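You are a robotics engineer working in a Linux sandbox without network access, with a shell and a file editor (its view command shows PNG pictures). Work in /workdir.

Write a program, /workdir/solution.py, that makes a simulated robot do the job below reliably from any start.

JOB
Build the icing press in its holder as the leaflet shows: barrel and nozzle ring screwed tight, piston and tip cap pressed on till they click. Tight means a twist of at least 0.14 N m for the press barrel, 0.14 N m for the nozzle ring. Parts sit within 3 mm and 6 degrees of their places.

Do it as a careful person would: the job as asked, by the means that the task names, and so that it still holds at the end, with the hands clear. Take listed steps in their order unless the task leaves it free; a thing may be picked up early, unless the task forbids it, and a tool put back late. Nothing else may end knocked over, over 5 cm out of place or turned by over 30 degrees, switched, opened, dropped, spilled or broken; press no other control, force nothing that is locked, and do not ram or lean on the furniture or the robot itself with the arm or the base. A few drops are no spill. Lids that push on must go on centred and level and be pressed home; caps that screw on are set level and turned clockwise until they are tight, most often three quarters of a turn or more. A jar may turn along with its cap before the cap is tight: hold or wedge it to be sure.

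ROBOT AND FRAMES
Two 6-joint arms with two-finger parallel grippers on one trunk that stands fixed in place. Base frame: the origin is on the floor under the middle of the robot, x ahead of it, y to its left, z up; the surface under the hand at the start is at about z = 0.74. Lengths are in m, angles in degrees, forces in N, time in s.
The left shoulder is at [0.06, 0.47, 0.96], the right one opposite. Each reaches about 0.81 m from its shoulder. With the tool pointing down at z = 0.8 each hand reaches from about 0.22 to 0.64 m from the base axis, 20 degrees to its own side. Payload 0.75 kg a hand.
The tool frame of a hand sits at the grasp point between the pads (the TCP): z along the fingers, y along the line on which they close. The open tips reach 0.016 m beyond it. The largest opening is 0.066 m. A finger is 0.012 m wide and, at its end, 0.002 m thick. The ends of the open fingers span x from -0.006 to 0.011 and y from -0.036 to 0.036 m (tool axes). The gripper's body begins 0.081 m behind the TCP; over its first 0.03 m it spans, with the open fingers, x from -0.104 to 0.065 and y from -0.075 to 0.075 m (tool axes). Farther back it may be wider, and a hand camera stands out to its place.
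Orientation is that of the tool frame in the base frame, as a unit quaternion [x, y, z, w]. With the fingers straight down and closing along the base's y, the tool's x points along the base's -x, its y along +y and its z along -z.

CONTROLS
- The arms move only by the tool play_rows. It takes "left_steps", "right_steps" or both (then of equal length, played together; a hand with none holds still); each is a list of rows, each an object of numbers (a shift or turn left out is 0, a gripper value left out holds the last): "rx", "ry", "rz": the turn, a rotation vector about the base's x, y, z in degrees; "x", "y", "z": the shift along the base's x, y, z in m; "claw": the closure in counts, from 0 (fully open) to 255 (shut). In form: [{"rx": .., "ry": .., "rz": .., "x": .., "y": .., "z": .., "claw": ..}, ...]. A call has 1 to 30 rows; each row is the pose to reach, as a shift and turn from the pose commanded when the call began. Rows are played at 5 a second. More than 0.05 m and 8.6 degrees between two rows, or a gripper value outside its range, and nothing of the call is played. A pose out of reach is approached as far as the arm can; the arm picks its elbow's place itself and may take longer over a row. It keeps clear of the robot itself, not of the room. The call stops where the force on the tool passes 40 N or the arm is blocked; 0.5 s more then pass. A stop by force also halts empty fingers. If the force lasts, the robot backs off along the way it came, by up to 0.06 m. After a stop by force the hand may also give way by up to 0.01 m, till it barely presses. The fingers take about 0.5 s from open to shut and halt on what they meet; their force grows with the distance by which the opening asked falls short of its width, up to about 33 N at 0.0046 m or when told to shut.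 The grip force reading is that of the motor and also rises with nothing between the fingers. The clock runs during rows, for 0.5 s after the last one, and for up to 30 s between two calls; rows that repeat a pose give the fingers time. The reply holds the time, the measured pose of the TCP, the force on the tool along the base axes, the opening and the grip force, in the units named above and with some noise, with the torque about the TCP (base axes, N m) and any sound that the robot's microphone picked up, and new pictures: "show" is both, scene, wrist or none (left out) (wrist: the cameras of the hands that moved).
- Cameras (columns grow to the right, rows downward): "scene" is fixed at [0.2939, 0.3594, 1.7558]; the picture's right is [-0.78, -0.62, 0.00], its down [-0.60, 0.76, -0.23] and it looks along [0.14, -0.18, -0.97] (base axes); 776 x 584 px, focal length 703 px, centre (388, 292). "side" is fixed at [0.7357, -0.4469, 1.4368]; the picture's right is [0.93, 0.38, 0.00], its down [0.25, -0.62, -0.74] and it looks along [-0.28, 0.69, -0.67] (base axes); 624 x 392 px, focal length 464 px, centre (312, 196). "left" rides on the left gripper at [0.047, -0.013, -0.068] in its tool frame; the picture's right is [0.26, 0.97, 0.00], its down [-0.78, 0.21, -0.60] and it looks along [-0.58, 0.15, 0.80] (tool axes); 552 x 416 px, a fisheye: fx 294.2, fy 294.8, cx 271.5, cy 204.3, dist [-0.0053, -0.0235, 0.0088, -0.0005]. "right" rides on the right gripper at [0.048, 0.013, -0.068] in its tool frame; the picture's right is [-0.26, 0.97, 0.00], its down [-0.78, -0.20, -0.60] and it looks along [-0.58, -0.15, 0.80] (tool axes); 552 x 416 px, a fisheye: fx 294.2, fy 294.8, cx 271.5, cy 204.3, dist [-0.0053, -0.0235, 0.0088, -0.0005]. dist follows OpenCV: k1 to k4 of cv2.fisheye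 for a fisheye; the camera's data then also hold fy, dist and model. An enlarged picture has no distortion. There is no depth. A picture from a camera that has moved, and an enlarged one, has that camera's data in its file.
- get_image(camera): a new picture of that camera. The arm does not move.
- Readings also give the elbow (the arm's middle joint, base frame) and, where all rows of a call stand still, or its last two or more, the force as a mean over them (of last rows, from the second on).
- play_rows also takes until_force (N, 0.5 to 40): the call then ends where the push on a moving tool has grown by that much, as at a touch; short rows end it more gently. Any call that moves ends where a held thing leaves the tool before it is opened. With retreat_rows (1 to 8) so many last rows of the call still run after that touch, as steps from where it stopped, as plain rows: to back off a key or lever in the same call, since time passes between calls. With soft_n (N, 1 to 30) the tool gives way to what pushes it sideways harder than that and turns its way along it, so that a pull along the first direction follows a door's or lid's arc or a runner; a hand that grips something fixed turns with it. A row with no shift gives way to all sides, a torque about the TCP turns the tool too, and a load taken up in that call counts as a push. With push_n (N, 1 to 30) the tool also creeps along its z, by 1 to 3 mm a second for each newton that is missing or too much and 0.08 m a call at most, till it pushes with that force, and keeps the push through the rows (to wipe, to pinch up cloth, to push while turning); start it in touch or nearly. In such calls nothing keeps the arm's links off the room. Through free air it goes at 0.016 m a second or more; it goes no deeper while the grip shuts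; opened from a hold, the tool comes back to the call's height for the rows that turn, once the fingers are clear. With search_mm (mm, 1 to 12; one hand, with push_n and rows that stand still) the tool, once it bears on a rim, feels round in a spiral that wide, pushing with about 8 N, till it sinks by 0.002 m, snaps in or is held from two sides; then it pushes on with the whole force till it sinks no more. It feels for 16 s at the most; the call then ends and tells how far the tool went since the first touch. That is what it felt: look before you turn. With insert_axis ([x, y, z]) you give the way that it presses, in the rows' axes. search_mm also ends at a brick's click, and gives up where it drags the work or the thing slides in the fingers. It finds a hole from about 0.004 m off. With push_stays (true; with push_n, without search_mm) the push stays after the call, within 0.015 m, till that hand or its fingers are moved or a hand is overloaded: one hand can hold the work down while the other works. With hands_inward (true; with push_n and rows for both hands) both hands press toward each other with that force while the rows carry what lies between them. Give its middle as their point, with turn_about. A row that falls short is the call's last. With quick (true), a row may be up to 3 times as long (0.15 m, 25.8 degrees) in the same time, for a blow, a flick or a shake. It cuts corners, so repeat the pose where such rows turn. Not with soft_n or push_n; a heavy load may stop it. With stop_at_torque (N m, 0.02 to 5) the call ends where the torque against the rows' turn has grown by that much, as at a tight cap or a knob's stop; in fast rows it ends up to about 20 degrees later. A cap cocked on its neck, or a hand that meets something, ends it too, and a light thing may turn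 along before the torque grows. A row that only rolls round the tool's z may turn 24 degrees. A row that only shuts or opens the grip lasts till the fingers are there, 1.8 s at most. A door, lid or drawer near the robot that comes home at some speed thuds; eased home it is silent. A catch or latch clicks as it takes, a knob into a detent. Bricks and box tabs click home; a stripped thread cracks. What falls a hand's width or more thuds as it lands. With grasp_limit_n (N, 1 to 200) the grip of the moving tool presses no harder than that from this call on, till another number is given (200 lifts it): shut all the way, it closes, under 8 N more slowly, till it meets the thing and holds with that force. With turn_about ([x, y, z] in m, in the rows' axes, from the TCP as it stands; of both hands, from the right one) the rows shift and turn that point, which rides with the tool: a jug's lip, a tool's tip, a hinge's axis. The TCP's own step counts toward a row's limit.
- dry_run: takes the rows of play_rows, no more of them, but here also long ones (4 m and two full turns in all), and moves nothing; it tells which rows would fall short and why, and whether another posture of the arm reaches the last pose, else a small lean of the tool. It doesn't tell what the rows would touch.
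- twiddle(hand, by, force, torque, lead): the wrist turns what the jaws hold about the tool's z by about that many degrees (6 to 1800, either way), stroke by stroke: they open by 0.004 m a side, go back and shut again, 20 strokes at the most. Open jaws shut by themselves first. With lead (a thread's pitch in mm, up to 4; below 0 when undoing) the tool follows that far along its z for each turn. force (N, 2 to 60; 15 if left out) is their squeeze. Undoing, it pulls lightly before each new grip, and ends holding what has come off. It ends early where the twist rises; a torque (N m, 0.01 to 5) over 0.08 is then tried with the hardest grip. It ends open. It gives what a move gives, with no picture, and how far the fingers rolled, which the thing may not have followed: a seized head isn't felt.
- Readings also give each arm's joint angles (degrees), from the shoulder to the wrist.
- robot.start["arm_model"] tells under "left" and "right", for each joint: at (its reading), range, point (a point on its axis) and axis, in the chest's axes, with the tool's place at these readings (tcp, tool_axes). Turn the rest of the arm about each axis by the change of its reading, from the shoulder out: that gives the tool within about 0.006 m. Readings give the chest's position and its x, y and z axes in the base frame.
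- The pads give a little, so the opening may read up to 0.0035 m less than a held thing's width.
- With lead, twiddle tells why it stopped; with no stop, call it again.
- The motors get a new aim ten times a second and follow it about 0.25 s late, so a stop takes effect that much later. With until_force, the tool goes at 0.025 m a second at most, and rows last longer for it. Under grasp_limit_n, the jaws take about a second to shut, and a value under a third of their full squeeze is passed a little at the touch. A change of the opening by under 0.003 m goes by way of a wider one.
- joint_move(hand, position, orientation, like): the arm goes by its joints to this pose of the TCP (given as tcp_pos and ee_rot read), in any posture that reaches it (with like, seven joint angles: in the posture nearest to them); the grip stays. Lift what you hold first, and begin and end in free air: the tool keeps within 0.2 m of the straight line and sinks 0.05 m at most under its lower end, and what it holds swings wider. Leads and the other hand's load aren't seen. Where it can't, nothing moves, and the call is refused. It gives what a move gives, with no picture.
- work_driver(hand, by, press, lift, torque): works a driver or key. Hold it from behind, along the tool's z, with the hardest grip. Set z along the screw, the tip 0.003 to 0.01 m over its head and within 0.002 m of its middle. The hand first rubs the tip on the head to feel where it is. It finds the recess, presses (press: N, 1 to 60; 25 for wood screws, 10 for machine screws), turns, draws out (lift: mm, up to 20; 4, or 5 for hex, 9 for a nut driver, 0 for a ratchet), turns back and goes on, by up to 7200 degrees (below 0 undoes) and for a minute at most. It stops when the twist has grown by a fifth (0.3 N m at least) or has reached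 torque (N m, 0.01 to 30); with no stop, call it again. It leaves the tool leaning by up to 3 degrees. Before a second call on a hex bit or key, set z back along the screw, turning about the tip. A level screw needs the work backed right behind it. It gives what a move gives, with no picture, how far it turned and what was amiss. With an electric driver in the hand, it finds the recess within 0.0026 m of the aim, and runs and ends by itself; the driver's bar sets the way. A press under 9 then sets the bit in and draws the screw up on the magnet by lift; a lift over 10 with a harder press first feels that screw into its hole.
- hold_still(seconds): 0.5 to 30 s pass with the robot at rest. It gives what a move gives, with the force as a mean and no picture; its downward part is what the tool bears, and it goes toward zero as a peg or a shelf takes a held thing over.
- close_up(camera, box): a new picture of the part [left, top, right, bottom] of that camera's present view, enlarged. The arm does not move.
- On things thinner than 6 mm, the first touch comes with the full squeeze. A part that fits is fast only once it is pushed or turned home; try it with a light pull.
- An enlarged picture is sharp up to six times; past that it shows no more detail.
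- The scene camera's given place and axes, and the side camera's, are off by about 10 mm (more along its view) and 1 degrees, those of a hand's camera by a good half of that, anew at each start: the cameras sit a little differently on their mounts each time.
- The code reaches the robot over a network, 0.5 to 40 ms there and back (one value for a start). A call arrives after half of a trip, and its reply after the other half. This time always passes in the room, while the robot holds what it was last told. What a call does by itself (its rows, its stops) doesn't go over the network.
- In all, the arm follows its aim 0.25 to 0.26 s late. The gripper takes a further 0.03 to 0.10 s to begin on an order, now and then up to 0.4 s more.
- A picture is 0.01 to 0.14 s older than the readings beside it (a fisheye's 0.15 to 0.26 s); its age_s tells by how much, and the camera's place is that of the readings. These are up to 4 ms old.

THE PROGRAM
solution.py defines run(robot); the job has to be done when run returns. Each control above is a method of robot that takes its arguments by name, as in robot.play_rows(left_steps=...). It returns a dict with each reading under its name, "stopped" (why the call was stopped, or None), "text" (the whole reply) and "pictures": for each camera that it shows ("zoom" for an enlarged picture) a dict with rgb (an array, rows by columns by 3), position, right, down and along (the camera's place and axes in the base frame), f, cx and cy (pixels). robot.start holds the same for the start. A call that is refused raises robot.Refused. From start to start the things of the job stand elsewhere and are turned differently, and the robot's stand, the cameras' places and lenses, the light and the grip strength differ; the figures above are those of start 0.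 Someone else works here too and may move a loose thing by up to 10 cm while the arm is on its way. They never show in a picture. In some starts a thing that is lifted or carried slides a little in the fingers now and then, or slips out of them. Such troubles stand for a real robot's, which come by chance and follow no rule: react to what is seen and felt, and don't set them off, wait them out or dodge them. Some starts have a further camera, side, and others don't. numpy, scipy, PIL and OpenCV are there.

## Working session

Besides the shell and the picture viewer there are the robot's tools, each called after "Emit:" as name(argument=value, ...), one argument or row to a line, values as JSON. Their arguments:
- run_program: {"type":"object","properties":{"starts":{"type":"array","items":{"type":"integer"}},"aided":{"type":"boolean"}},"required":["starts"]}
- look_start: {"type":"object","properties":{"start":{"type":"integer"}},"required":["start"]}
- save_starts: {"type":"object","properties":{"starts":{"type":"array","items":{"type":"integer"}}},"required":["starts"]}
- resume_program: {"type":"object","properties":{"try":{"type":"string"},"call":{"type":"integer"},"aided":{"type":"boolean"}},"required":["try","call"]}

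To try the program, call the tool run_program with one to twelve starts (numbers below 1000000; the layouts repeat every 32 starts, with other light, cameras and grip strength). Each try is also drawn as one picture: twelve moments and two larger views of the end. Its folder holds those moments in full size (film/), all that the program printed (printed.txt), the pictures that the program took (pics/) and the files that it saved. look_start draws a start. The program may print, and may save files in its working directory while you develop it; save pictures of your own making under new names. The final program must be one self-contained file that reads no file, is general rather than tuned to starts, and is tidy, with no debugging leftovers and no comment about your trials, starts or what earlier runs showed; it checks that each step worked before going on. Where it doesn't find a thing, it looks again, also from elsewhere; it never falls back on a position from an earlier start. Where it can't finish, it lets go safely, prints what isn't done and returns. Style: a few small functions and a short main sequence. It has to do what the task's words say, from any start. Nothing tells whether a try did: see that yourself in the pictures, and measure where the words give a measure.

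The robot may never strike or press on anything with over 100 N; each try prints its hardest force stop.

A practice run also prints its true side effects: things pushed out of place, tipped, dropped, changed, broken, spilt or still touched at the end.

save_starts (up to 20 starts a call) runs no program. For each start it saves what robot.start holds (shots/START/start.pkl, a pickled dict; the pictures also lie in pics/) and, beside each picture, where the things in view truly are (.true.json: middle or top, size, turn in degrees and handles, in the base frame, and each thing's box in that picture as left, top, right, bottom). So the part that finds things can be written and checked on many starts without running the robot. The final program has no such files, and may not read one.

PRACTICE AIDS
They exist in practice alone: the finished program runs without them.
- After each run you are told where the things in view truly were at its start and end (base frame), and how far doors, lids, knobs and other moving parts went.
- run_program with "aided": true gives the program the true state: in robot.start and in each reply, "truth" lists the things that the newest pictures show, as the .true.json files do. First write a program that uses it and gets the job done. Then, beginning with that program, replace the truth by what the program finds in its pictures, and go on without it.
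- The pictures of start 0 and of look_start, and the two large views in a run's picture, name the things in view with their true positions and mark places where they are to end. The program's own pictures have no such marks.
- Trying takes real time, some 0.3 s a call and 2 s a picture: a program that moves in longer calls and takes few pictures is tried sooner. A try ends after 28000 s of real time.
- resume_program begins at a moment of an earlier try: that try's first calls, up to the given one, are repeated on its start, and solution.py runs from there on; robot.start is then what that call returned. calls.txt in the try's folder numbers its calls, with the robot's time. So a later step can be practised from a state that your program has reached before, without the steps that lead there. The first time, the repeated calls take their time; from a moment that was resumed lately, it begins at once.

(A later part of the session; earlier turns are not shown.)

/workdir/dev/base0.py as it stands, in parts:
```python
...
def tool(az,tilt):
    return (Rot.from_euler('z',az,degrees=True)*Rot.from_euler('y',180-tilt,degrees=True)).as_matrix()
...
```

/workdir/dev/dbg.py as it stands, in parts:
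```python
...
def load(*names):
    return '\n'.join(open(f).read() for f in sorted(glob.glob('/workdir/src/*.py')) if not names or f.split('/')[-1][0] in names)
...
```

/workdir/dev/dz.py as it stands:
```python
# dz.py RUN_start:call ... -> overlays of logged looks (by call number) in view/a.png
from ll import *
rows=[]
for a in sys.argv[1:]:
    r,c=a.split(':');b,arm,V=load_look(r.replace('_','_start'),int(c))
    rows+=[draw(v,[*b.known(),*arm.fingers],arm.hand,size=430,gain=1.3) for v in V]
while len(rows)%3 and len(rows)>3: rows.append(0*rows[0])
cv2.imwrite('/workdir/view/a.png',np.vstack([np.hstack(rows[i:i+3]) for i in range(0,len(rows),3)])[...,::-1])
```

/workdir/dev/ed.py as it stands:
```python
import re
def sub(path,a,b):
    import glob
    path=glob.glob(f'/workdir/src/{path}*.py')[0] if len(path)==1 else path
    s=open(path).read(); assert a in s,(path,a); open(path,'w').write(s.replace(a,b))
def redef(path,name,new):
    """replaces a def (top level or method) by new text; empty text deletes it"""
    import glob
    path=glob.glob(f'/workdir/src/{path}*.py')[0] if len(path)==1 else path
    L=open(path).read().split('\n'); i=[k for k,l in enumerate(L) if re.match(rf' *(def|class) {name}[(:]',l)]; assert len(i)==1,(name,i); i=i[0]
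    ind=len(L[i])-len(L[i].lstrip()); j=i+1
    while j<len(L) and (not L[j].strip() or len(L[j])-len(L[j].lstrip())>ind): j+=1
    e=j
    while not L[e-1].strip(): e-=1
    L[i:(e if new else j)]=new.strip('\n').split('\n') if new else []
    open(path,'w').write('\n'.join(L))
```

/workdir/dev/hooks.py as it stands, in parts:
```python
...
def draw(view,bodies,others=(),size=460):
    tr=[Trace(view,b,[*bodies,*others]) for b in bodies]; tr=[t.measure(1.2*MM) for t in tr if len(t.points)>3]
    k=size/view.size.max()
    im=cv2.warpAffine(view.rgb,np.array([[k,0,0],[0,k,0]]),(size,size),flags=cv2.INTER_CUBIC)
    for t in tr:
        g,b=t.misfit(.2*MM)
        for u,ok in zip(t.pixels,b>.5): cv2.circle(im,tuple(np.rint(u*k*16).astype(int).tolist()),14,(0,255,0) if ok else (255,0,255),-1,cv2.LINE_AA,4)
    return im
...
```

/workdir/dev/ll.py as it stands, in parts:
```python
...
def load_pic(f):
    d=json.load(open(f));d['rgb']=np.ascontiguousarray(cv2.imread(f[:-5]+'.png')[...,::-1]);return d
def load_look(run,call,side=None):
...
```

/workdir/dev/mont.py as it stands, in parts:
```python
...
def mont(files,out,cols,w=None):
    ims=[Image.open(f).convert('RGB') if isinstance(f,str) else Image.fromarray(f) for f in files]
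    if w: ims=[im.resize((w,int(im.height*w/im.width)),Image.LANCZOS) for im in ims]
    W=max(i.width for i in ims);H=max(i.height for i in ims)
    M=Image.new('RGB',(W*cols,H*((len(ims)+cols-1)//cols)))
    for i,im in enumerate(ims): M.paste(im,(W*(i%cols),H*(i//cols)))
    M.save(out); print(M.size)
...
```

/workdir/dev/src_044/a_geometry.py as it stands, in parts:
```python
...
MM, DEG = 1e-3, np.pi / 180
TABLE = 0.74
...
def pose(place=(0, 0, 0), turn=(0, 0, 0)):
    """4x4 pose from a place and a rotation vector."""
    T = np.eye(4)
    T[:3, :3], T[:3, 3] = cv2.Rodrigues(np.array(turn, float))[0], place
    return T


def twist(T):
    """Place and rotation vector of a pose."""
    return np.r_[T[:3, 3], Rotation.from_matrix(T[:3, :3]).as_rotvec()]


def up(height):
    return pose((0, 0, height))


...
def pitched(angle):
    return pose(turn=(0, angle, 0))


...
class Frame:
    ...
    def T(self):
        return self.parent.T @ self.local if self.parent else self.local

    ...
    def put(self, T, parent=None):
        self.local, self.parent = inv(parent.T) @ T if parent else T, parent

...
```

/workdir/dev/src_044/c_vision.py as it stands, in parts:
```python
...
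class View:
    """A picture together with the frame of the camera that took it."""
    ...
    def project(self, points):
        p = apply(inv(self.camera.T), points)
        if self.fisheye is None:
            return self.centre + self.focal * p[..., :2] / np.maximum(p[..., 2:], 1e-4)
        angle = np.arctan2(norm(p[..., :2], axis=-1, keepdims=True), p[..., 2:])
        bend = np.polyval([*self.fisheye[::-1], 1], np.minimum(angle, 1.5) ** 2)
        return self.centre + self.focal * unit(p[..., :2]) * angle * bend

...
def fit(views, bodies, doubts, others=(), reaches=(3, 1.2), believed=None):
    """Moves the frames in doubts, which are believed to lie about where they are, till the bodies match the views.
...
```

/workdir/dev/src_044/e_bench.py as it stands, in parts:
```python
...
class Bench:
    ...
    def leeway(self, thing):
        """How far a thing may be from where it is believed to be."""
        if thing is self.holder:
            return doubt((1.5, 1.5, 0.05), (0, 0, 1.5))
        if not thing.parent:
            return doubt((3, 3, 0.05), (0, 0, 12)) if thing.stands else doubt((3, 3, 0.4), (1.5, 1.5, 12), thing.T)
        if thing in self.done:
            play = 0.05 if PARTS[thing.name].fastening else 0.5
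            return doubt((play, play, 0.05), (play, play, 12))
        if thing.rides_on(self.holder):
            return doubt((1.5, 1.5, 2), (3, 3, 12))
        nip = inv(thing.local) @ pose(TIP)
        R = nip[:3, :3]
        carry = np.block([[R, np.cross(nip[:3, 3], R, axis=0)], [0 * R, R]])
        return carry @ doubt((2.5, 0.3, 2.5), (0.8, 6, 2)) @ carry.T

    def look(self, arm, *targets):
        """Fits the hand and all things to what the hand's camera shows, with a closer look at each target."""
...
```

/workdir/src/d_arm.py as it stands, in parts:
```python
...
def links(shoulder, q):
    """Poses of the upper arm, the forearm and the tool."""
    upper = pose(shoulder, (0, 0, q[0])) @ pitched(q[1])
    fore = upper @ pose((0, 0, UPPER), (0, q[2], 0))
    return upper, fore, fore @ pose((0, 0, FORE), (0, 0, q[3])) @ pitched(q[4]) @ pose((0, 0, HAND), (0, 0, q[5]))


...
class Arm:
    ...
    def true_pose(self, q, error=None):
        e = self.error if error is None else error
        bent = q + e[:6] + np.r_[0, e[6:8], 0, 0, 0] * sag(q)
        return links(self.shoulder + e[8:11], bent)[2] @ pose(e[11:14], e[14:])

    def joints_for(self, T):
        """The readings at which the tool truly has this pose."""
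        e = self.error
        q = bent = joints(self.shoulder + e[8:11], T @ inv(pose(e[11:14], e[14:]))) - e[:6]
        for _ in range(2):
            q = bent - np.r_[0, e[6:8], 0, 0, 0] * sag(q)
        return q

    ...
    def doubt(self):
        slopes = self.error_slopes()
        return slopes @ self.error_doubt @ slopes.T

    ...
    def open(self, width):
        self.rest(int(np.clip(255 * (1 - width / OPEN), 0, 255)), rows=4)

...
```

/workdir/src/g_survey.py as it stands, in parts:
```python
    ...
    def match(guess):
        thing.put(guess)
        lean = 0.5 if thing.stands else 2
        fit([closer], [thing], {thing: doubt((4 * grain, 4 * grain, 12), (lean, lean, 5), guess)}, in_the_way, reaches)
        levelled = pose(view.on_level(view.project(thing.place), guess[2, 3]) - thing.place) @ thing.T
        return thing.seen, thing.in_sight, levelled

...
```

View /workdir/view/a.png

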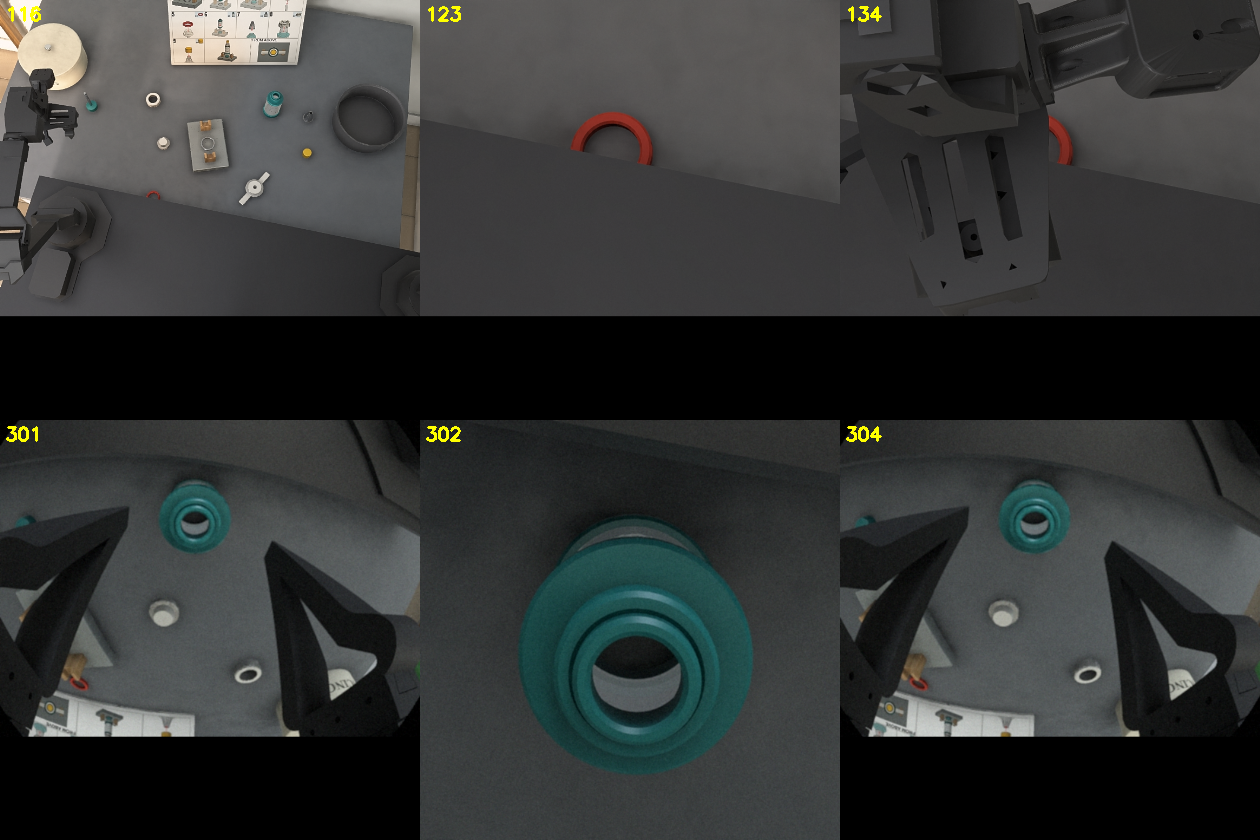

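```bash
cd /workdir && grep -B9 "WALL barrel" runs/046_start30/log.txt | cut -c1-200; grep -h "mount\|calib" runs/046_start30/log.txt | cut -c1-150; python dev/dz.py 046_30:278 046_30:302 046_30:305; cat /tmp/s11?.txt | grep -v "^##" | grep -A1 "108\|101\|113"
```

```text
[221 279s r418] look20 l w64.8 barrel 0.36/362 [69.7 173.1 0.0 -0.0 0.0] TRUE [68.0 171.0] z0 tilt0 hol0.5 bar0.4
[224 281s r424] look21 l w64.8 barrel 0.55/360 [69.7 173.7 0.0 -0.0 0.0] TRUE [68.0 171.0] z0 tilt0 hol0.5
[229 286s r431] look22 l w64.8 barrel 0.42/380 [68.6 173.9 0.0 -0.0 -0.0] TRUE [68.0 171.0] z0 tilt0 bar0.4
[232 288s r437] look23 l w64.8 barrel 0.55/418 [68.9 173.3 0.0 -0.0 0.0] TRUE [68.0 171.0] z0 tilt0 
[247 299s r453] look24 l w47.5 barrel 0.77/492 [64.8 173.8 29.2 1.8 0.3] inhand [-11.7 -1.3 85.0 10.6 0.9] TRUE [67.0 171.0] z28 tilt0 
[255 313s r481] look25 l w47.5 barrel 0.75/468 [-187.1 179.9 24.9 -1.4 0.3] inhand [-13.1 -1.0 84.7 11.4 0.8] TRUE [-191.0 178.0] z21 tilt2 
[263 321s r490] lowered None [2.6 -3.6 1.4] [0.3 0.2 9.9]
[275 329s r501] look26 l w63.4 barrel 0.40/474 [-191.0 178.4 -0.0 -0.0 -0.0] TRUE [-192.0 174.0] z0 tilt0 sea0.4 bar0.4
[278 331s r510] look27 l w63.4 barrel 0.49/466 [-191.8 176.9 0.0 0.0 0.0] TRUE [-192.0 174.0] z0 tilt0 sea0.3 bar0.5
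[278 331s r510] CHECKPOINT WALL barrel 3 -12 [0.219, 0.281, 0.793]
[4 3s r11] mount left [47.2 -8.5 -73.3 -31.5 -24.2 72.3] [0.9, 0.9]
[8 8s r22] mount right [55.6 15.6 -79.3 -25.5 -33.3 101.0] [0.82, 0.82]
[46 85s r143] calib left [-1.3 -0.3 0.5 2.8 0.3 3.2] [0.0 0.0] [-7.0 -5.2 0.8 -0.0 -0.1 -0.0] [-0.1 0.0 0.1]
[46 85s r143] calib right [-0.6 -0.4 0.2 2.2 0.8 4.2] [0.1 0.0] [-7.4 -4.1 1.2 0.0 -0.1 -0.0] [-0.1 -0.0 0.2]
[120 156s r248] calib left [-1.2 -0.1 0.3 3.0 0.1 3.3] [0.1 -0.0] [-8.7 -4.8 0.1 -0.1 -0.0 0.1] [-0.0 -0.0 0.1]
[120 156s r248] calib right [-0.6 -0.4 0.2 2.2 0.8 4.2] [0.1 0.0] [-7.4 -4.1 1.2 0.0 -0.1 -0.0] [-0.1 -0.0 0.2]
[215 261s r400] calib left [-1.1 -0.2 0.3 2.8 0.3 3.6] [0.1 0.0] [-9.4 -5.3 -0.3 -0.3 0.3 0.1] [-0.0 -0.0 0.1]
[215 261s r400] calib right [-0.6 -0.4 0.2 2.2 0.8 4.2] [0.1 0.0] [-7.4 -4.1 1.2 0.0 -0.1 -0.0] [-0.1 -0.0 0.2]
[296 346s r532] calib left [-0.9 -0.2 -0.1 2.3 1.3 4.0] [0.2 -0.0] [-5.2 -4.6 2.2 -0.3 0.1 -0.1] [-0.0 -0.0 0.1]
[296 346s r532] calib right [-0.6 -0.4 0.2 2.2 0.8 4.2] [0.1 0.0] [-7.4 -4.1 1.2 0.0 -0.1 -0.0] [-0.1 -0.0 0.2]
[323 375s r573] calib left [-0.8 -0.1 -0.2 2.0 1.6 4.0] [0.2 -0.0] [-4.6 -3.9 3.0 -0.3 0.1 -0.1] [-0.0 -0.0 0.1]
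[323 375s r573] calib right [-0.6 -0.4 0.2 2.2 0.8 4.2] [0.1 0.0] [-7.4 -4.1 1.2 0.0 -0.1 -0.0] [-0.1 -0.0 0.2]
043_start101 head True [49.32 80.34  9.77] tilt 180 0.89 191s
```

View /workdir/view/a.png

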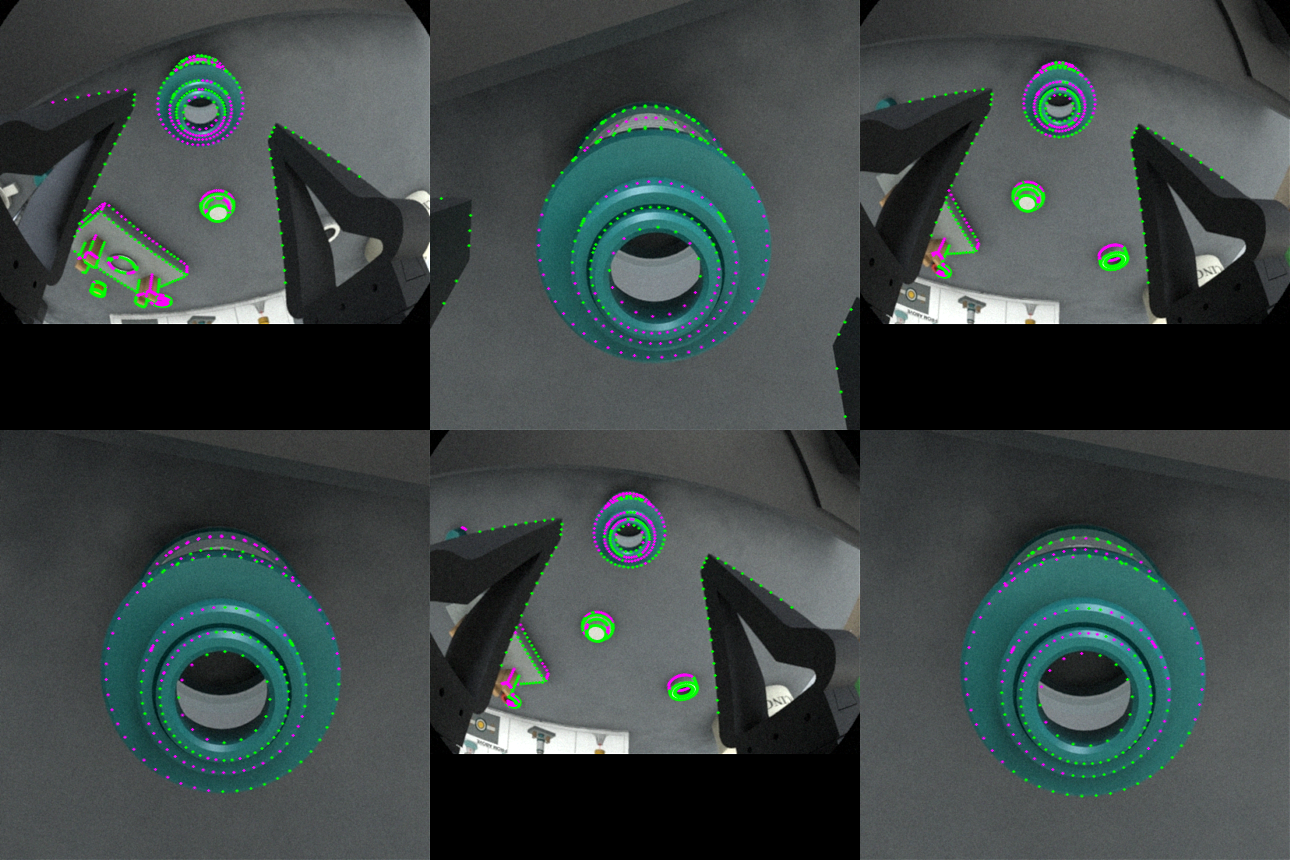

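```bash
cd /workdir && cat > dev/t11.py <<'EOF'
import glob,re,numpy as np,collections
D=collections.defaultdict(list);low=collections.defaultdict(list)
for f in sorted(glob.glob('/workdir/runs/03[67]*/log.txt')+glob.glob('/workdir/runs/04[2-9]*/log.txt')):
    for l in open(f):
        m=re.match(r'\[(\d+) .*look\d+ (\w) w\S+ (\w+) ([\d.]+)/(\d+) \[(\S+) (\S+) (\S+) (\S+) (\S+)\]( t\d+| inhand)?',l)
        if m and not m[11] and abs(float(m[8]))<1 and m[3]!='holder':
            D[m[3]].append(float(m[4]))
            if .2<float(m[4])<.5: low[f.split('/')[3].replace('start','')].append(f"{m[1]}{m[2]}:{m[3][:3]}{m[4][1:]}")
for n,v in D.items(): print(n,len(v),np.quantile(v,[.05,.1,.25,.5]).round(2))
for r,v in low.items(): print(r,*v)
EOF
python dev/t11.py; cat dev/rp.py
```

```text
plunger 106 [0.7  0.74 0.79 0.84]
head 119 [0.53 0.71 0.82 0.88]
piston 123 [0.53 0.59 0.67 0.73]
seal 83 [0.66 0.73 0.87 0.91]
barrel 122 [0.32 0.44 0.71 0.81]
nozzle 107 [0.6  0.62 0.69 0.79]
ring 81 [0.67 0.73 0.79 0.85]
cap 100 [0.58 0.71 0.91 0.94]
036_105 399l:bar.32
036_117 300l:pis.27
036_97 400r:sea.35 403r:sea.36
042_188 402l:bar.33 405l:bar.43
042_210 144l:hea.21
043_99 953l:hea.22
046_26 65l:bar.27
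046_30 221l:bar.36 229l:bar.42 275l:bar.40 278l:bar.49 302l:bar.37 305l:bar.26
# rp.py RUNPREFIX [every] [start:look ...]: replays logged looks with the present code
import os;os.environ['OMP_NUM_THREADS']=os.environ['OPENBLAS_NUM_THREADS']='1'
import ll;from ll import *
import re,collections,multiprocessing as mp
cv2.setNumThreads(1);np.set_printoptions(precision=1,suppress=True,linewidth=200)
def cases(prefix):
    out=[]
    for d in sorted(glob.glob(f'/workdir/runs/{prefix}*')):
        prev=None
        for l in open(d+'/log.txt'):
            m0=re.search(r'\[(\d+) .*?look(\d+) ',l)
            if not m0: continue
            m=re.search(r'look\d+ . w\S+ (\w+) (\S+)/(\d+) \[(.*?)\]( inhand \[.*?\])? TRUE \[(.*?)\] z(\S+) tilt(\d+)(?: \| (\w+))?',l)
            if m and prev and m[1]!='holder' and int(m[8])<40: out.append((os.path.basename(d),int(m0[2]),prev,int(m0[1]),m[1],m[9],np.array(m[6].split()+[m[7],m[8]],float)))
            prev=int(m0[1])
    return out
def replay(c,show=False):
    run,n,prev,call,name,base,t=c
    b,a,V=load_look(run,call);p,pa,_=load_look(run,prev);th=b.things[name]
    st=pickle.load(open(f'/workdir/runs/{run}/ck/{call}.pkl','rb'));b.done=[b.things[k] for k in st['done']]
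    q=p.arms[a.side=='right'];a.error,a.error_doubt=q.error,q.error_doubt+np.diag(a.DRIFT**2)*min(2*norm(q.q-a.q),2);a.tool.put(a.true_pose(a.q));kw={}
    for k,x in b.things.items():
        y=p.things[k];same=(x.parent and x.parent.name)==(y.parent and y.parent.name)
        if same and (x.parent or norm(x.place-y.place)<.015): x.local=y.local
        elif x.parent is a.tool: x.local=x.local@pose(np.random.RandomState(n).randn(3)*.7*MM);hasattr(b,'pick') and b.pick(a,x)
        elif not same: x.put(y.T,x.parent);b.release(x,x.parent)
    a.rest=lambda:0;b.picture=lambda *x:V[0];V[-1].along=V[0].along;it=itertools.cycle(V[1:]);b.close_up=lambda *x:next(it);t0=time.process_time()
    b.look(a,th,*([b.things[base]] if base else []),**kw)
    e=(th.place-b.holder.place)/MM
    r=[th.seen,norm(e[:2]-t[:2]),e[2]-t[2],np.arccos(min(th.T[2,2],1))/DEG-t[3],time.process_time()-t0]
    k='hand' if th.parent is a.tool else 'seat' if th.parent else 'table'
    return (draw(V[1],b.known(),a.hand,size=460,gain=1.4),r) if show else (c,k,r)
if __name__=='__main__':
    C=cases(sys.argv[1]);key=lambda c:f"{c[0].split('start')[1]}:{c[1]}"
    if sys.argv[2]=='show':
        o=[replay(c,True) for c in C if key(c) in sys.argv[3:]];mont([x[0] for x in o],'view/a.png',4);print(*[np.array(x[1]).round(2).tolist() for x in o],sep='\n');sys.exit()
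    ev=int(sys.argv[2]);C=[c for i,c in enumerate(C) if ev and i%ev==0 or key(c) in sys.argv[3:] or c[4] in sys.argv[3:]]
    R=mp.Pool(2).map(replay,C);S=collections.defaultdict(list);bad=[]
    for c,k,r in R:
        near=np.hypot(*c[6][:2])<20;S[k].append(r)
        if key(c) in sys.argv[3:] or r[0]<.55 or abs(r[2])>2.3 or abs(r[3])>3.5 or near and r[1]>3.5: bad.append(f"{key(c)} {c[4]} {k} {r[0]:.2f} {np.array(r[1:4])}")
    for k,v in S.items(): v=abs(np.array(v));print(k,len(v),f'seen {np.quantile(v[:,0],.1):.2f}/{np.median(v[:,0]):.2f} err',np.minimum(v[:,1:],8).mean(0).round(2).tolist())
    print(len(bad),*bad,sep='; ')
```

```bash
cd /workdir/dev && cat /tmp/s11?.txt | grep -v "^##" | grep -A1 "108\|113"; cat > t12.py <<'EOF'
# weak looks replayed with more doubt about the arm
import os;os.environ['OMP_NUM_THREADS']=os.environ['OPENBLAS_NUM_THREADS']='1'
from ll import *
import re,multiprocessing as mp
cv2.setNumThreads(1);np.set_printoptions(precision=1,suppress=True,linewidth=200)
C=[]
for f in sorted(glob.glob('/workdir/runs/03[67]*/log.txt')+glob.glob('/workdir/runs/04[2-9]*/log.txt')):
    last=-9;k=0
    for l in open(f):
        m=re.match(r'\[(\d+) .*look\d+ (\w) w\S+ (\w+) ([\d.]+)/(\d+) [^|]*(?:\| (\w+))?',l)
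        if m and m[3]!='holder' and float(m[4])<.55 and int(m[1])>last+4 and k<5: C.append((f.split('/')[3],int(m[1]),m[3],m[6],float(m[4])));last=int(m[1]);k+=1
def one(c):
    run,call,name,base,seen=c;o=[]
    for infl in map(float,sys.argv[1].split(',')):
        b,a,V=load_look(run,call)
        if a is None: return ''
        b.done=[b.things[k] for k in b.done];th=b.things[name];a.tool.put(a.true_pose(a.q));T0=a.tool.T
        a.error_doubt=a.error_doubt+np.diag((infl*a.DRIFT)**2)
        a.rest=lambda:0;b.picture=lambda *x:V[0];V[-1].along=V[0].along;it=itertools.cycle(V[1:]);b.close_up=lambda *x:next(it)
        b.look(a,th,*([b.things[base]] if base else []));d=twist(inv(T0)@a.tool.T)
        o.append(f"{th.seen:.2f} dz{(a.tool.place-T0[:3,3])[2]/MM:4.1f} d{norm(d[:3])/MM:4.1f} r{norm(d[3:])/DEG:.1f}")
    k='hand' if th.parent is a.tool else 'seat' if th.parent else 'table' if th.stands else 'lying'
    return f"{run.replace('start','')}:{call} {name} {k} {seen:.2f} -> ".ljust(36)+' | '.join(o)
print(*mp.Pool(2).map(one,C,1),sep='\n')
EOF
time python t12.py 0,4
```

```text
043_start108 cap True [-39.34 -24.77  33.66] tilt 179 0.62 160s
037_start122 head False [-152.71 -239.04   10.  ] tilt 0 0.00 297s
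036_101:228 piston table 0.54 ->    0.52 dz 0.0 d 0.4 r0.3 | 0.46 dz-0.3 d 2.2 r1.0
036_101:254 piston lying 0.35 ->    0.35 dz 0.4 d 0.4 r0.2 | 0.35 dz 0.6 d 0.7 r0.4
036_101:280 piston table 0.52 ->    0.53 dz-0.1 d 0.1 r0.1 | 0.50 dz 0.2 d 0.3 r0.4
036_103:550 barrel seat 0.49 ->     0.49 dz 0.0 d 0.5 r0.2 | 0.49 dz 0.1 d 1.4 r0.4
036_104:1313 cap table 0.13 ->      0.12 dz-0.3 d 0.3 r0.1 | 0.14 dz-1.6 d 1.9 r1.0
036_104:1344 cap table 0.52 ->      0.53 dz 0.1 d 0.2 r0.3 | 0.53 dz 0.3 d 0.5 r0.7
036_105:375 barrel table 0.04 ->    0.04 dz 0.0 d 0.0 r0.0 | 0.10 dz 0.0 d 0.0 r0.0
036_105:399 barrel table 0.32 ->    0.79 dz-0.9 d 2.0 r0.4 | 0.78 dz-0.5 d 3.1 r0.6
036_109:437 piston seat 0.40 ->     0.64 dz 0.1 d 0.1 r0.0 | 0.64 dz 0.1 d 0.2 r0.1
036_117:51 nozzle table 0.19 ->     0.18 dz-0.0 d 1.1 r0.2 | 0.19 dz-2.5 d 4.0 r0.9
036_117:300 piston table 0.27 ->    0.65 dz 0.4 d 1.0 r0.2 | 0.66 dz 1.2 d 2.6 r0.3
036_117:745 nozzle hand 0.41 ->     0.44 dz-0.1 d 0.1 r0.1 | 0.44 dz-0.1 d 0.4 r0.1
036_117:754 nozzle hand 0.45 ->     0.44 dz-0.7 d 0.8 r0.2 | 0.44 dz-3.2 d 3.6 r0.6
036_127:217 piston table 0.53 ->    0.52 dz 0.0 d 0.2 r0.0 | 0.52 dz-0.0 d 0.6 r0.1
036_127:290 piston seat 0.49 ->     0.49 dz 0.0 d 0.1 r0.0 | 0.52 dz-0.0 d 0.3 r0.1
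036_96:254 piston seat 0.40 ->      0.71 dz-0.1 d 0.1 r0.0 | 0.69 dz-0.1 d 0.2 r0.1
036_97:400 seal table 0.35 ->       0.35 dz 0.2 d 0.2 r0.1 | 0.55 dz-1.9 d 2.1 r0.6
037_100:490 barrel seat 0.27 ->     0.35 dz-0.1 d 0.2 r0.1 | 0.33 dz-0.1 d 0.4 r0.2
037_100:637 barrel lying 0.09 ->    0.15 dz 0.3 d 0.7 r0.1 | 0.15 dz 0.7 d 1.4 r0.2
037_100:777 barrel lying 0.05 ->    0.08 dz-0.1 d 1.0 r0.2 | 0.09 dz 0.1 d 1.5 r0.3
037_100:918 barrel lying 0.11 ->    0.11 dz 0.1 d 0.2 r0.0 | 0.10 dz 0.6 d 0.7 r0.1
037_100:1089 barrel lying 0.06 ->   0.09 dz 0.0 d 0.2 r0.1 | 0.08 dz 0.3 d 0.7 r0.1
037_102:583 seal lying 0.02 ->      0.01 dz 0.3 d 0.4 r0.1 | 0.01 dz 0.5 d 1.4 r0.3
037_107:213 head table 0.02 ->      0.02 dz 0.0 d 0.0 r0.0 | 0.02 dz-8.1 d10.3 r2.1
037_107:336 head lying 0.23 ->      0.25 dz-0.4 d 0.4 r0.1 | 0.29 dz-1.7 d 2.2 r0.9
037_107:1044 ring seat 0.52 ->      0.73 dz-0.1 d 0.1 r0.0 | 0.63 dz-0.1 d 0.1 r0.0
037_108:292 piston seat 0.26 ->     0.24 dz-0.0 d 0.1 r0.0 | 0.27 dz-0.0 d 0.3 r0.1
037_108:448 barrel table 0.52 ->    0.52 dz-0.2 d 0.3 r0.0 | 0.60 dz-3.0 d 3.1 r0.8
037_111:296 piston seat 0.15 ->     0.15 dz-0.0 d 0.1 r0.0 | 0.15 dz 0.0 d 0.2 r0.1
037_111:530 barrel seat 0.32 ->     0.38 dz-0.0 d 0.0 r0.0 | 0.37 dz-0.0 d 0.1 r0.0
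037_119:400 piston seat 0.27 ->     0.31 dz-0.0 d 0.1 r0.0 | 0.28 dz-0.0 d 0.1 r0.0
037_122:228 head seat 0.24 ->       0.27 dz 0.0 d 0.0 r0.0 | 0.27 dz 0.1 d 0.1 r0.0
037_124:279 piston seat 0.22 ->     0.26 dz 0.0 d 0.0 r0.0 | 0.23 dz 0.0 d 0.3 r0.1
037_99:288 piston seat 0.24 ->      0.29 dz-0.0 d 0.1 r0.0 | 0.27 dz-0.1 d 0.2 r0.1
037_99:900 nozzle seat 0.54 ->      0.55 dz 0.3 d 0.5 r0.1 | 0.56 dz 0.7 d 1.0 r0.2
037_99:908 nozzle seat 0.51 ->      0.53 dz-0.4 d 0.4 r0.1 | 0.54 dz-0.3 d 0.6 r0.2
037_99:919 nozzle seat 0.52 ->      0.55 dz 0.0 d 0.1 r0.0 | 0.55 dz 0.1 d 0.4 r0.1
037_99:1089 ring lying 0.52 ->      0.52 dz 0.0 d 0.0 r0.0 | 0.52 dz-0.0 d 0.0 r0.0
042_147:224 piston table 0.04 ->    0.06 dz 0.1 d 0.2 r0.0 | 0.06 dz 0.1 d 0.5 r0.1
042_185:260 piston seat 0.52 ->     0.74 dz-0.2 d 0.2 r0.1 | 0.74 dz-0.3 d 0.5 r0.3
042_187:327 piston seat 0.52 ->     0.56 dz-0.1 d 0.1 r0.0 | 0.73 dz-0.1 d 0.2 r0.1
042_187:821 ring table 0.01 ->      0.01 dz 0.0 d 0.0 r0.0 | 0.01 dz 0.0 d 0.0 r0.0
042_188:402 barrel table 0.33 ->    0.49 dz-0.5 d 0.6 r0.1 | 0.45 dz 1.9 d 1.9 r0.5
042_189:685 nozzle hand 0.48 ->     0.48 dz-0.0 d 0.0 r0.0 | 0.48 dz-0.0 d 0.1 r0.1
042_189:696 nozzle hand 0.54 ->     0.53 dz 0.0 d 0.0 r0.0 | 0.53 dz 0.0 d 0.1 r0.1
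042_189:1046 cap seat 0.52 ->       0.51 dz-0.1 d 0.2 r0.1 | 0.49 dz-1.3 d 2.9 r0.7
042_210:141 head table 0.13 ->      0.13 dz-0.2 d 0.2 r0.1 | 0.17 dz-1.4 d 2.7 r0.5
042_210:385 piston seat 0.53 ->     0.55 dz-0.0 d 0.1 r0.0 | 0.32 dz-0.0 d 0.1 r0.0
043_101:302 head lying 0.02 ->      0.03 dz-0.3 d 0.3 r0.1 | 0.03 dz 0.7 d 1.0 r0.1
043_101:380 head lying 0.15 ->      0.12 dz-0.1 d 0.2 r0.1 | 0.12 dz-0.3 d 0.5 r0.1
043_101:968 barrel seat 0.40 ->     0.44 dz 0.1 d 0.3 r0.1 | 0.44 dz 0.2 d 0.9 r0.2
043_102:802 nozzle seat 0.53 ->     0.54 dz-0.0 d 0.1 r0.0 | 0.53 dz-0.1 d 0.2 r0.0
043_102:816 nozzle seat 0.45 ->     0.48 dz 0.1 d 0.2 r0.0 | 0.50 dz 0.8 d 0.8 r0.1
043_102:824 nozzle seat 0.46 ->     0.61 dz 0.1 d 0.1 r0.0 | 0.56 dz 0.2 d 0.3 r0.1
043_102:875 nozzle seat 0.29 ->     0.38 dz 0.1 d 0.4 r0.1 | 0.36 dz 0.6 d 1.2 r0.2
043_108:626 barrel seat 0.48 ->     0.47 dz-0.3 d 0.4 r0.1 | 0.47 dz-0.8 d 1.0 r0.4
043_108:833 nozzle lying 0.35 ->    0.35 dz 0.0 d 0.0 r0.0 | 0.40 dz 0.0 d 0.0 r0.0
043_108:855 nozzle lying 0.41 ->    0.41 dz 0.0 d 0.0 r0.0 | 0.41 dz 0.0 d 0.0 r0.0
043_108:863 nozzle lying 0.53 ->    0.52 dz-0.4 d 0.4 r0.0 | 0.53 dz-1.5 d 1.5 r0.1
043_113:1593 cap lying 0.03 ->      0.03 dz 0.0 d 0.0 r0.0 | 0.72 dz18.1 d25.3 r2.6
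043_113:1714 cap seat 0.47 ->       0.49 dz-0.0 d 0.0 r0.0 | 0.49 dz-0.1 d 0.1 r0.0
043_113:1731 cap seat 0.53 ->       0.54 dz-0.1 d 0.1 r0.1 | 0.52 dz-0.1 d 0.1 r0.1
043_113:1749 cap hand 0.53 ->       0.54 dz-0.1 d 0.1 r0.0 | 0.54 dz-0.4 d 0.7 r0.0
043_96:438 barrel lying 0.05 ->     0.05 dz 0.0 d 0.0 r0.0 | 0.05 dz 0.0 d 0.0 r0.0
043_96:496 barrel lying 0.23 ->     0.29 dz-0.2 d 0.8 r0.3 | 0.23 dz-3.9 d 4.0 r0.6
043_96:555 barrel lying 0.15 ->     0.15 dz 0.0 d 0.0 r0.0 | 0.15 dz 0.0 d 0.0 r0.0
043_97:599 barrel table 0.03 ->     0.03 dz 0.2 d 0.3 r0.1 | 0.03 dz 0.6 d 0.7 r0.2
043_99:154 plunger lying 0.13 ->    0.24 dz 0.4 d 0.6 r0.1 | 0.24 dz 1.1 d 1.5 r0.1
043_99:277 plunger lying 0.35 ->    0.37 dz 0.2 d 0.2 r0.0 | 0.37 dz 0.8 d 0.8 r0.0
043_99:286 plunger lying 0.48 ->    0.49 dz-0.7 d 0.8 r0.0 | 0.70 dz-8.1 d 8.4 r1.4
043_99:690 head lying 0.49 ->       0.53 dz 0.0 d 0.0 r0.0 | 0.53 dz 0.0 d 0.0 r0.0
043_99:698 head lying 0.49 ->       0.48 dz-0.0 d 0.0 r0.0 | 0.48 dz-0.0 d 0.0 r0.1
046_12:56 piston table 0.04 ->      0.04 dz 0.0 d 0.0 r0.0 | 0.04 dz 0.0 d 0.0 r0.0
046_26:57 barrel table 0.51 ->      0.58 dz 0.4 d 0.4 r0.1 | 0.52 dz 2.4 d 2.6 r0.5
046_26:62 barrel table 0.54 ->      0.32 dz 0.3 d 0.3 r0.1 | 0.45 dz 2.8 d 4.8 r0.9
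046_30:192 cap table 0.03 ->        0.03 dz 0.3 d 0.3 r0.0 | 0.03 dz 0.0 d 0.1 r0.1
046_30:221 barrel table 0.36 ->     0.35 dz 0.6 d 1.0 r0.4 | 0.56 dz-0.3 d 1.8 r1.1
046_30:229 barrel table 0.42 ->     0.53 dz-0.4 d 0.5 r0.3 | 0.62 dz-0.4 d 1.9 r0.7
046_30:275 barrel table 0.40 ->     0.41 dz 0.5 d 0.5 r0.2 | 0.43 dz 1.4 d 1.5 r0.6
046_30:302 barrel table 0.37 ->     0.53 dz-0.8 d 0.8 r0.1 | 0.60 dz-1.9 d 2.1 r0.2
real	2m35.864s
user	3m23.144s
sys	0m0.855s
```

```bash
cd /workdir/dev && cat > t13.py <<'EOF'
from ll import *
np.set_printoptions(precision=1,suppress=True,linewidth=200)
ims=[]
for x in sys.argv[1:]:
    r,c=x.split(':');o=[]
    for dz in range(-9,10,3):
        b,a,V=load_look(r.replace('_','_start'),int(c));th=b.things['barrel'];T0=th.T;th.local=up(dz*MM)@th.local
        fit(V,[th],{th:doubt(3,(1,1,5))},a.hand,(4,2,1.2));o.append((th.seen,(th.place-T0[:3,3])/MM,th.T[:2,2]/DEG,draw(V[1],[th],a.hand,size=420,gain=1.4)))
    best=max(o,key=lambda k:k[0]);print(x,[round(float(k[0]),2) for k in o],best[1],best[2]);ims.append(best[3])
mont(ims,'view/a.png',3)
EOF
python t13.py 046_30:302 046_30:221 046_30:275 046_26:62 046_26:65 042_188:402; grep -h "look[789] \|look1[0] \|calib\|mount\|PLAN" ../runs/046_start26/log.txt | head -9 | cut -c1-170
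```

```text
046_30:302 [0.48, 0.6, 0.7, 0.7, 0.7, 0.69, 0.69] [-1.4 -0.4  4.5] [ 0.2 -0.1]
046_30:221 [0.47, 0.7, 0.7, 0.7, 0.7, 0.7, 0.7] [-1.2 -0.9  2.3] [0.6 0.5]
046_30:275 [0.5, 0.49, 0.73, 0.73, 0.73, 0.72, 0.66] [-0.9 -1.7  3.8] [0.2 0.3]
046_26:62 [0.53, 0.6, 0.61, 0.61, 0.84, 0.85, 0.85] [-0.8  0.2  7.9] [ 0.2 -0.1]
046_26:65 [0.46, 0.35, 0.61, 0.62, 0.84, 0.85, 0.84] [-0.7  0.1  8.1] [ 0.1 -0. ]
042_188:402 [0.52, 0.52, 0.83, 0.83, 0.83, 0.83, 0.83] [-1.1  0.   1.9] [ 0.4 -0.2]
[4 4s r10] mount left [44.0 -19.1 -61.2 -31.4 -23.9 71.8] [0.9, 0.9]
[8 8s r19] mount right [45.2 5.1 -68.0 -26.1 -33.7 100.6] [0.89, 0.86]
[48 91s r154] calib left [1.4 -0.3 0.6 -2.6 2.6 1.6] [-0.1 0.0] [14.0 -4.2 0.1 0.1 -0.1 -0.0] [-0.1 -0.2 0.1]
[48 91s r154] calib right [1.5 -0.3 0.1 -2.3 -0.8 0.6] [0.0 0.0] [13.2 -1.1 -1.4 -0.1 -0.1 0.0] [-0.0 0.0 0.0]
[54 108s r174] look7 l w66.0 barrel 0.55/554 [0.5 226.3 -0.0 -0.0 -0.0] TRUE [7.0 223.0] z0 tilt0 
[57 110s r181] look8 l w66.0 barrel 0.51/562 [0.5 227.8 -0.0 0.0 0.0] TRUE [7.0 223.0] z0 tilt0 
[62 115s r189] look9 l w66.0 barrel 0.54/584 [1.1 228.4 0.0 0.0 0.0] TRUE [7.0 223.0] z0 tilt0 
[65 117s r195] look10 l w66.0 barrel 0.27/586 [1.0 228.6 -0.0 -0.0 0.0] TRUE [7.0 223.0] z0 tilt0 bar0.3
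[83 136s r224] calib left [2.0 -0.8 0.7 -2.5 3.4 2.0] [-0.3 0.0] [12.3 -5.9 1.4 0.2 0.4 0.0] [-0.2 -0.1 0.1]Traceback (most recent call last):
  File "/workdir/dev/t13.py", line 10, in <module>
    mont(ims,'view/a.png',3)
    ~~~~^^^^^^^^^^^^^^^^^^^^
  File "/workdir/dev/mont.py", line 9, in mont
    M.save(out); print(M.size)
    ~~~~~~^^^^^
    fp = builtins.open(filename, "w+b")
FileNotFoundError: [Errno 2] No such file or directory: 'view/a.png'
```

View /workdir/view/a.png

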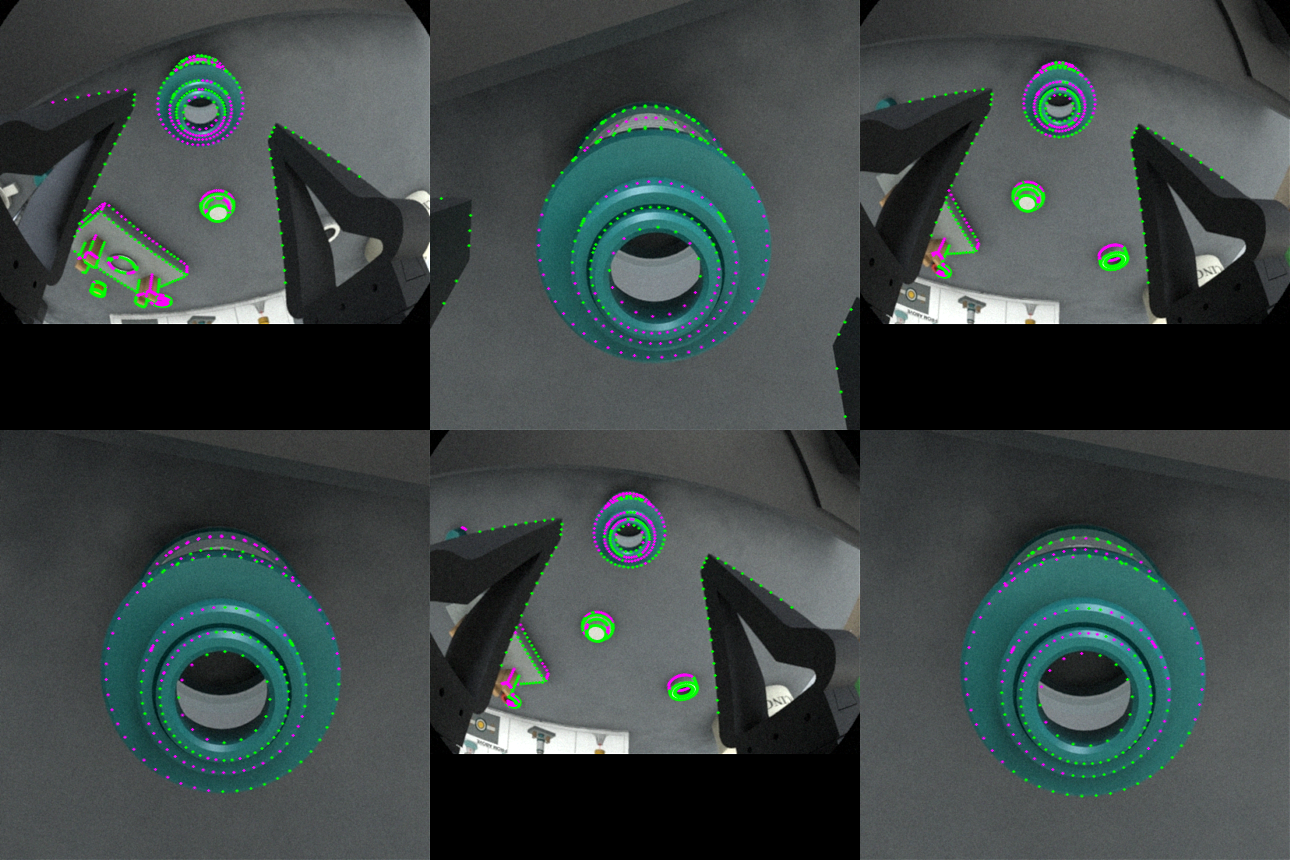

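```bash
cd /workdir && (python dev/rp.py 046 0 barrel | cut -c1-900; python dev/rp.py 036_start10 0 barrel | cut -c1-700) ; cd dev && python - <<'EOF'
from ed import *
sub('e','''        if not thing.parent:
            return doubt((3, 3, 0.05), (0, 0, 12)) if thing.stands else doubt((3, 3, 0.4), (1.5, 1.5, 12), thing.T)
''','''        if not thing.parent and thing.stands:
            # The barrel's top comes so near the camera that a slight error in the hand's height spoils its match.
            return doubt((3, 3, 4 if thing.name == "barrel" else 0.05), (0, 0, 12))
        if not thing.parent:
            return doubt((3, 3, 0.4), (1.5, 1.5, 12), thing.T)
''')
EOF
cd ..; echo AFTER; python dev/rp.py 046 0 barrel | cut -c1-1500; python dev/rp.py 036_start10 0 barrel | cut -c1-900
```

```text
table 26 seen 0.30/0.61 err [3.07, 0.0, 0.0, 1.01]
hand 11 seen 0.75/0.81 err [2.02, 1.1, 0.52, 1.23]
10; 21:36 barrel table 0.20 [12.9 -0.   0. ]; 26:9 barrel table 0.44 [7.9 0.  0. ]; 26:10 barrel table 0.52 [ 8.1 -0.   0. ]; 30:20 barrel table 0.22 [1.9 0.  0. ]; 30:23 barrel table 0.47 [2.5 0.  0. ]; 30:25 barrel hand 0.75 [ 4.1  4.1 -0.6]; 30:26 barrel table 0.40 [ 4.6 -0.   0. ]; 30:27 barrel table 0.16 [3. 0. 0.]; 30:28 barrel table 0.40 [3.6 0.  0. ]; 30:29 barrel table 0.38 [ 3.4 -0.   0. ]
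table 18 seen 0.52/0.81 err [2.73, 0.0, 0.0, 1.01]
hand 24 seen 0.75/0.82 err [1.08, 0.47, 0.2, 1.49]
seat 59 seen 0.71/0.82 err [0.53, 0.36, 0.24, 1.48]
3; 103:43 barrel seat 0.49 [1.  2.3 1.7]; 105:35 barrel table 0.08 [61.2  0.   0. ]; 105:36 barrel table 0.08 [38.1  0.   0. ]
AFTER
table 26 seen 0.65/0.75 err [2.88, 2.31, 0.0, 1.19]
hand 11 seen 0.75/0.81 err [2.02, 1.1, 0.52, 1.27]
14; 21:36 barrel table 0.24 [12.6  0.5  0. ]; 26:7 barrel table 0.69 [5.9 6.2 0. ]; 26:8 barrel table 0.81 [7.7 7.4 0. ]; 26:9 barrel table 0.87 [8.7 8.1 0. ]; 26:10 barrel table 0.53 [ 7.9 -1.2  0. ]; 30:20 barrel table 0.65 [1.4 2.6 0. ]; 30:21 barrel table 0.82 [2.5 2.4 0. ]; 30:22 barrel table 0.76 [2.3 3.2 0. ]; 30:23 barrel table 0.74 [2.4 2.4 0. ]; 30:25 barrel hand 0.75 [ 4.1  4.1 -0.6]; 30:26 barrel table 0.74 [3.8 3.5 0. ]; 30:27 barrel table 0.77 [3.2 3.7 0. ]; 30:28 barrel table 0.68 [2.2 3.8 0. ]; 30:29 barrel table 0.77 [2.9 3.8 0. ]
table 18 seen 0.34/0.81 err [2.89, 0.62, 0.0, 1.03]
hand 24 seen 0.75/0.82 err [1.08, 0.47, 0.2, 1.34]
seat 59 seen 0.71/0.82 err [0.53, 0.36, 0.24, 1.35]
4; 103:34 barrel table 0.45 [ 2.  -2.5  0. ]; 103:43 barrel seat 0.49 [1.  2.3 1.7]; 105:35 barrel table 0.08 [61.2  0.   0. ]; 105:36 barrel table 0.09 [38.1  0.   0. ]
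```

```bash
cd /workdir/dev && cat > t14.py <<'EOF'
# the base plate's front top edge from logged pictures
from ll import *
ims=[]
for r,c,sc in (('046_start3',107,116),('046_start21',101,None),('046_start7',232,None),('046_start30',302,None),('046_start26',138,None)):
    b,a,V=load_look(r,c);vs=[V[0]]
    if sc:
        files=sorted([x for x in glob.glob(f'/workdir/runs/{r}/pics/*.json') if 'true' not in x],key=lambda x:int(os.path.basename(x).split('_')[0]))
        calls=[int(l.split()[0]) for l in open(f'/workdir/runs/{r}/calls.txt') if 'get_image' in l or 'close_up' in l];at=dict(zip(calls[::-1],files[::-1]))
        vs.append(View(load_pic(at[123]),b.cameras['scene']));print(b.cameras['scene'].place)
    st=pickle.load(open(f'/workdir/runs/{r}/ck/{c}.pkl','rb'));off=b.holder.place-[*st['truth']['holder']['centre'][:2],TABLE]
    print(off/MM,np.mean([x.error[8:11] for x in b.arms],0)/MM,np.mean([x.true_pose(q)[:3,3]-links(x.shoulder,q)[2][:3,3] for x in b.arms for q in [x.joints_for(pose((.22,0,.8))@pitched(np.pi))]],0)/MM)
    for v in vs:
        im=cv2.convertScaleAbs(v.rgb,alpha=2.2)
        for (x,z),col in (((.16,.82),(255,0,0)),((.17,.82),(0,255,0)),((.16,.74),(0,0,255)),((.17,.80),(255,255,0))):
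            for u in v.project(np.array([(x,y,z) for y in np.arange(-.3,.6,.015)])+off): cv2.circle(im,tuple(u.clip(-999,999).astype(int).tolist()),1,col,-1)
        ims.append(cv2.resize(im,(440,331)))
cv2.imwrite('/workdir/view/a.png',np.vstack([np.hstack(ims[:3]),np.hstack(ims[3:6])])[...,::-1])
EOF
python t14.py
```

```text
[-0.08  0.07  2.04]
[41.37 17.12  0.  ] [29.71 16.94 -8.21] [42.95 10.76 -1.65]
[ 15.28 -17.47   0.  ] [  5.47 -17.02  -1.06] [ 10.08 -16.8    2.  ]
[ -6.96 -31.18   0.  ] [ -2.54 -37.55   0.04] [ -4.7  -34.77  -0.76]
[-13.52  -3.3   -0.  ] [-6.31 -4.37  2.01] [-8.6  -3.68  2.82]
[8.37 2.79 0.  ] [11.36 -3.89 -0.13] [13.81  6.34  2.82]
```

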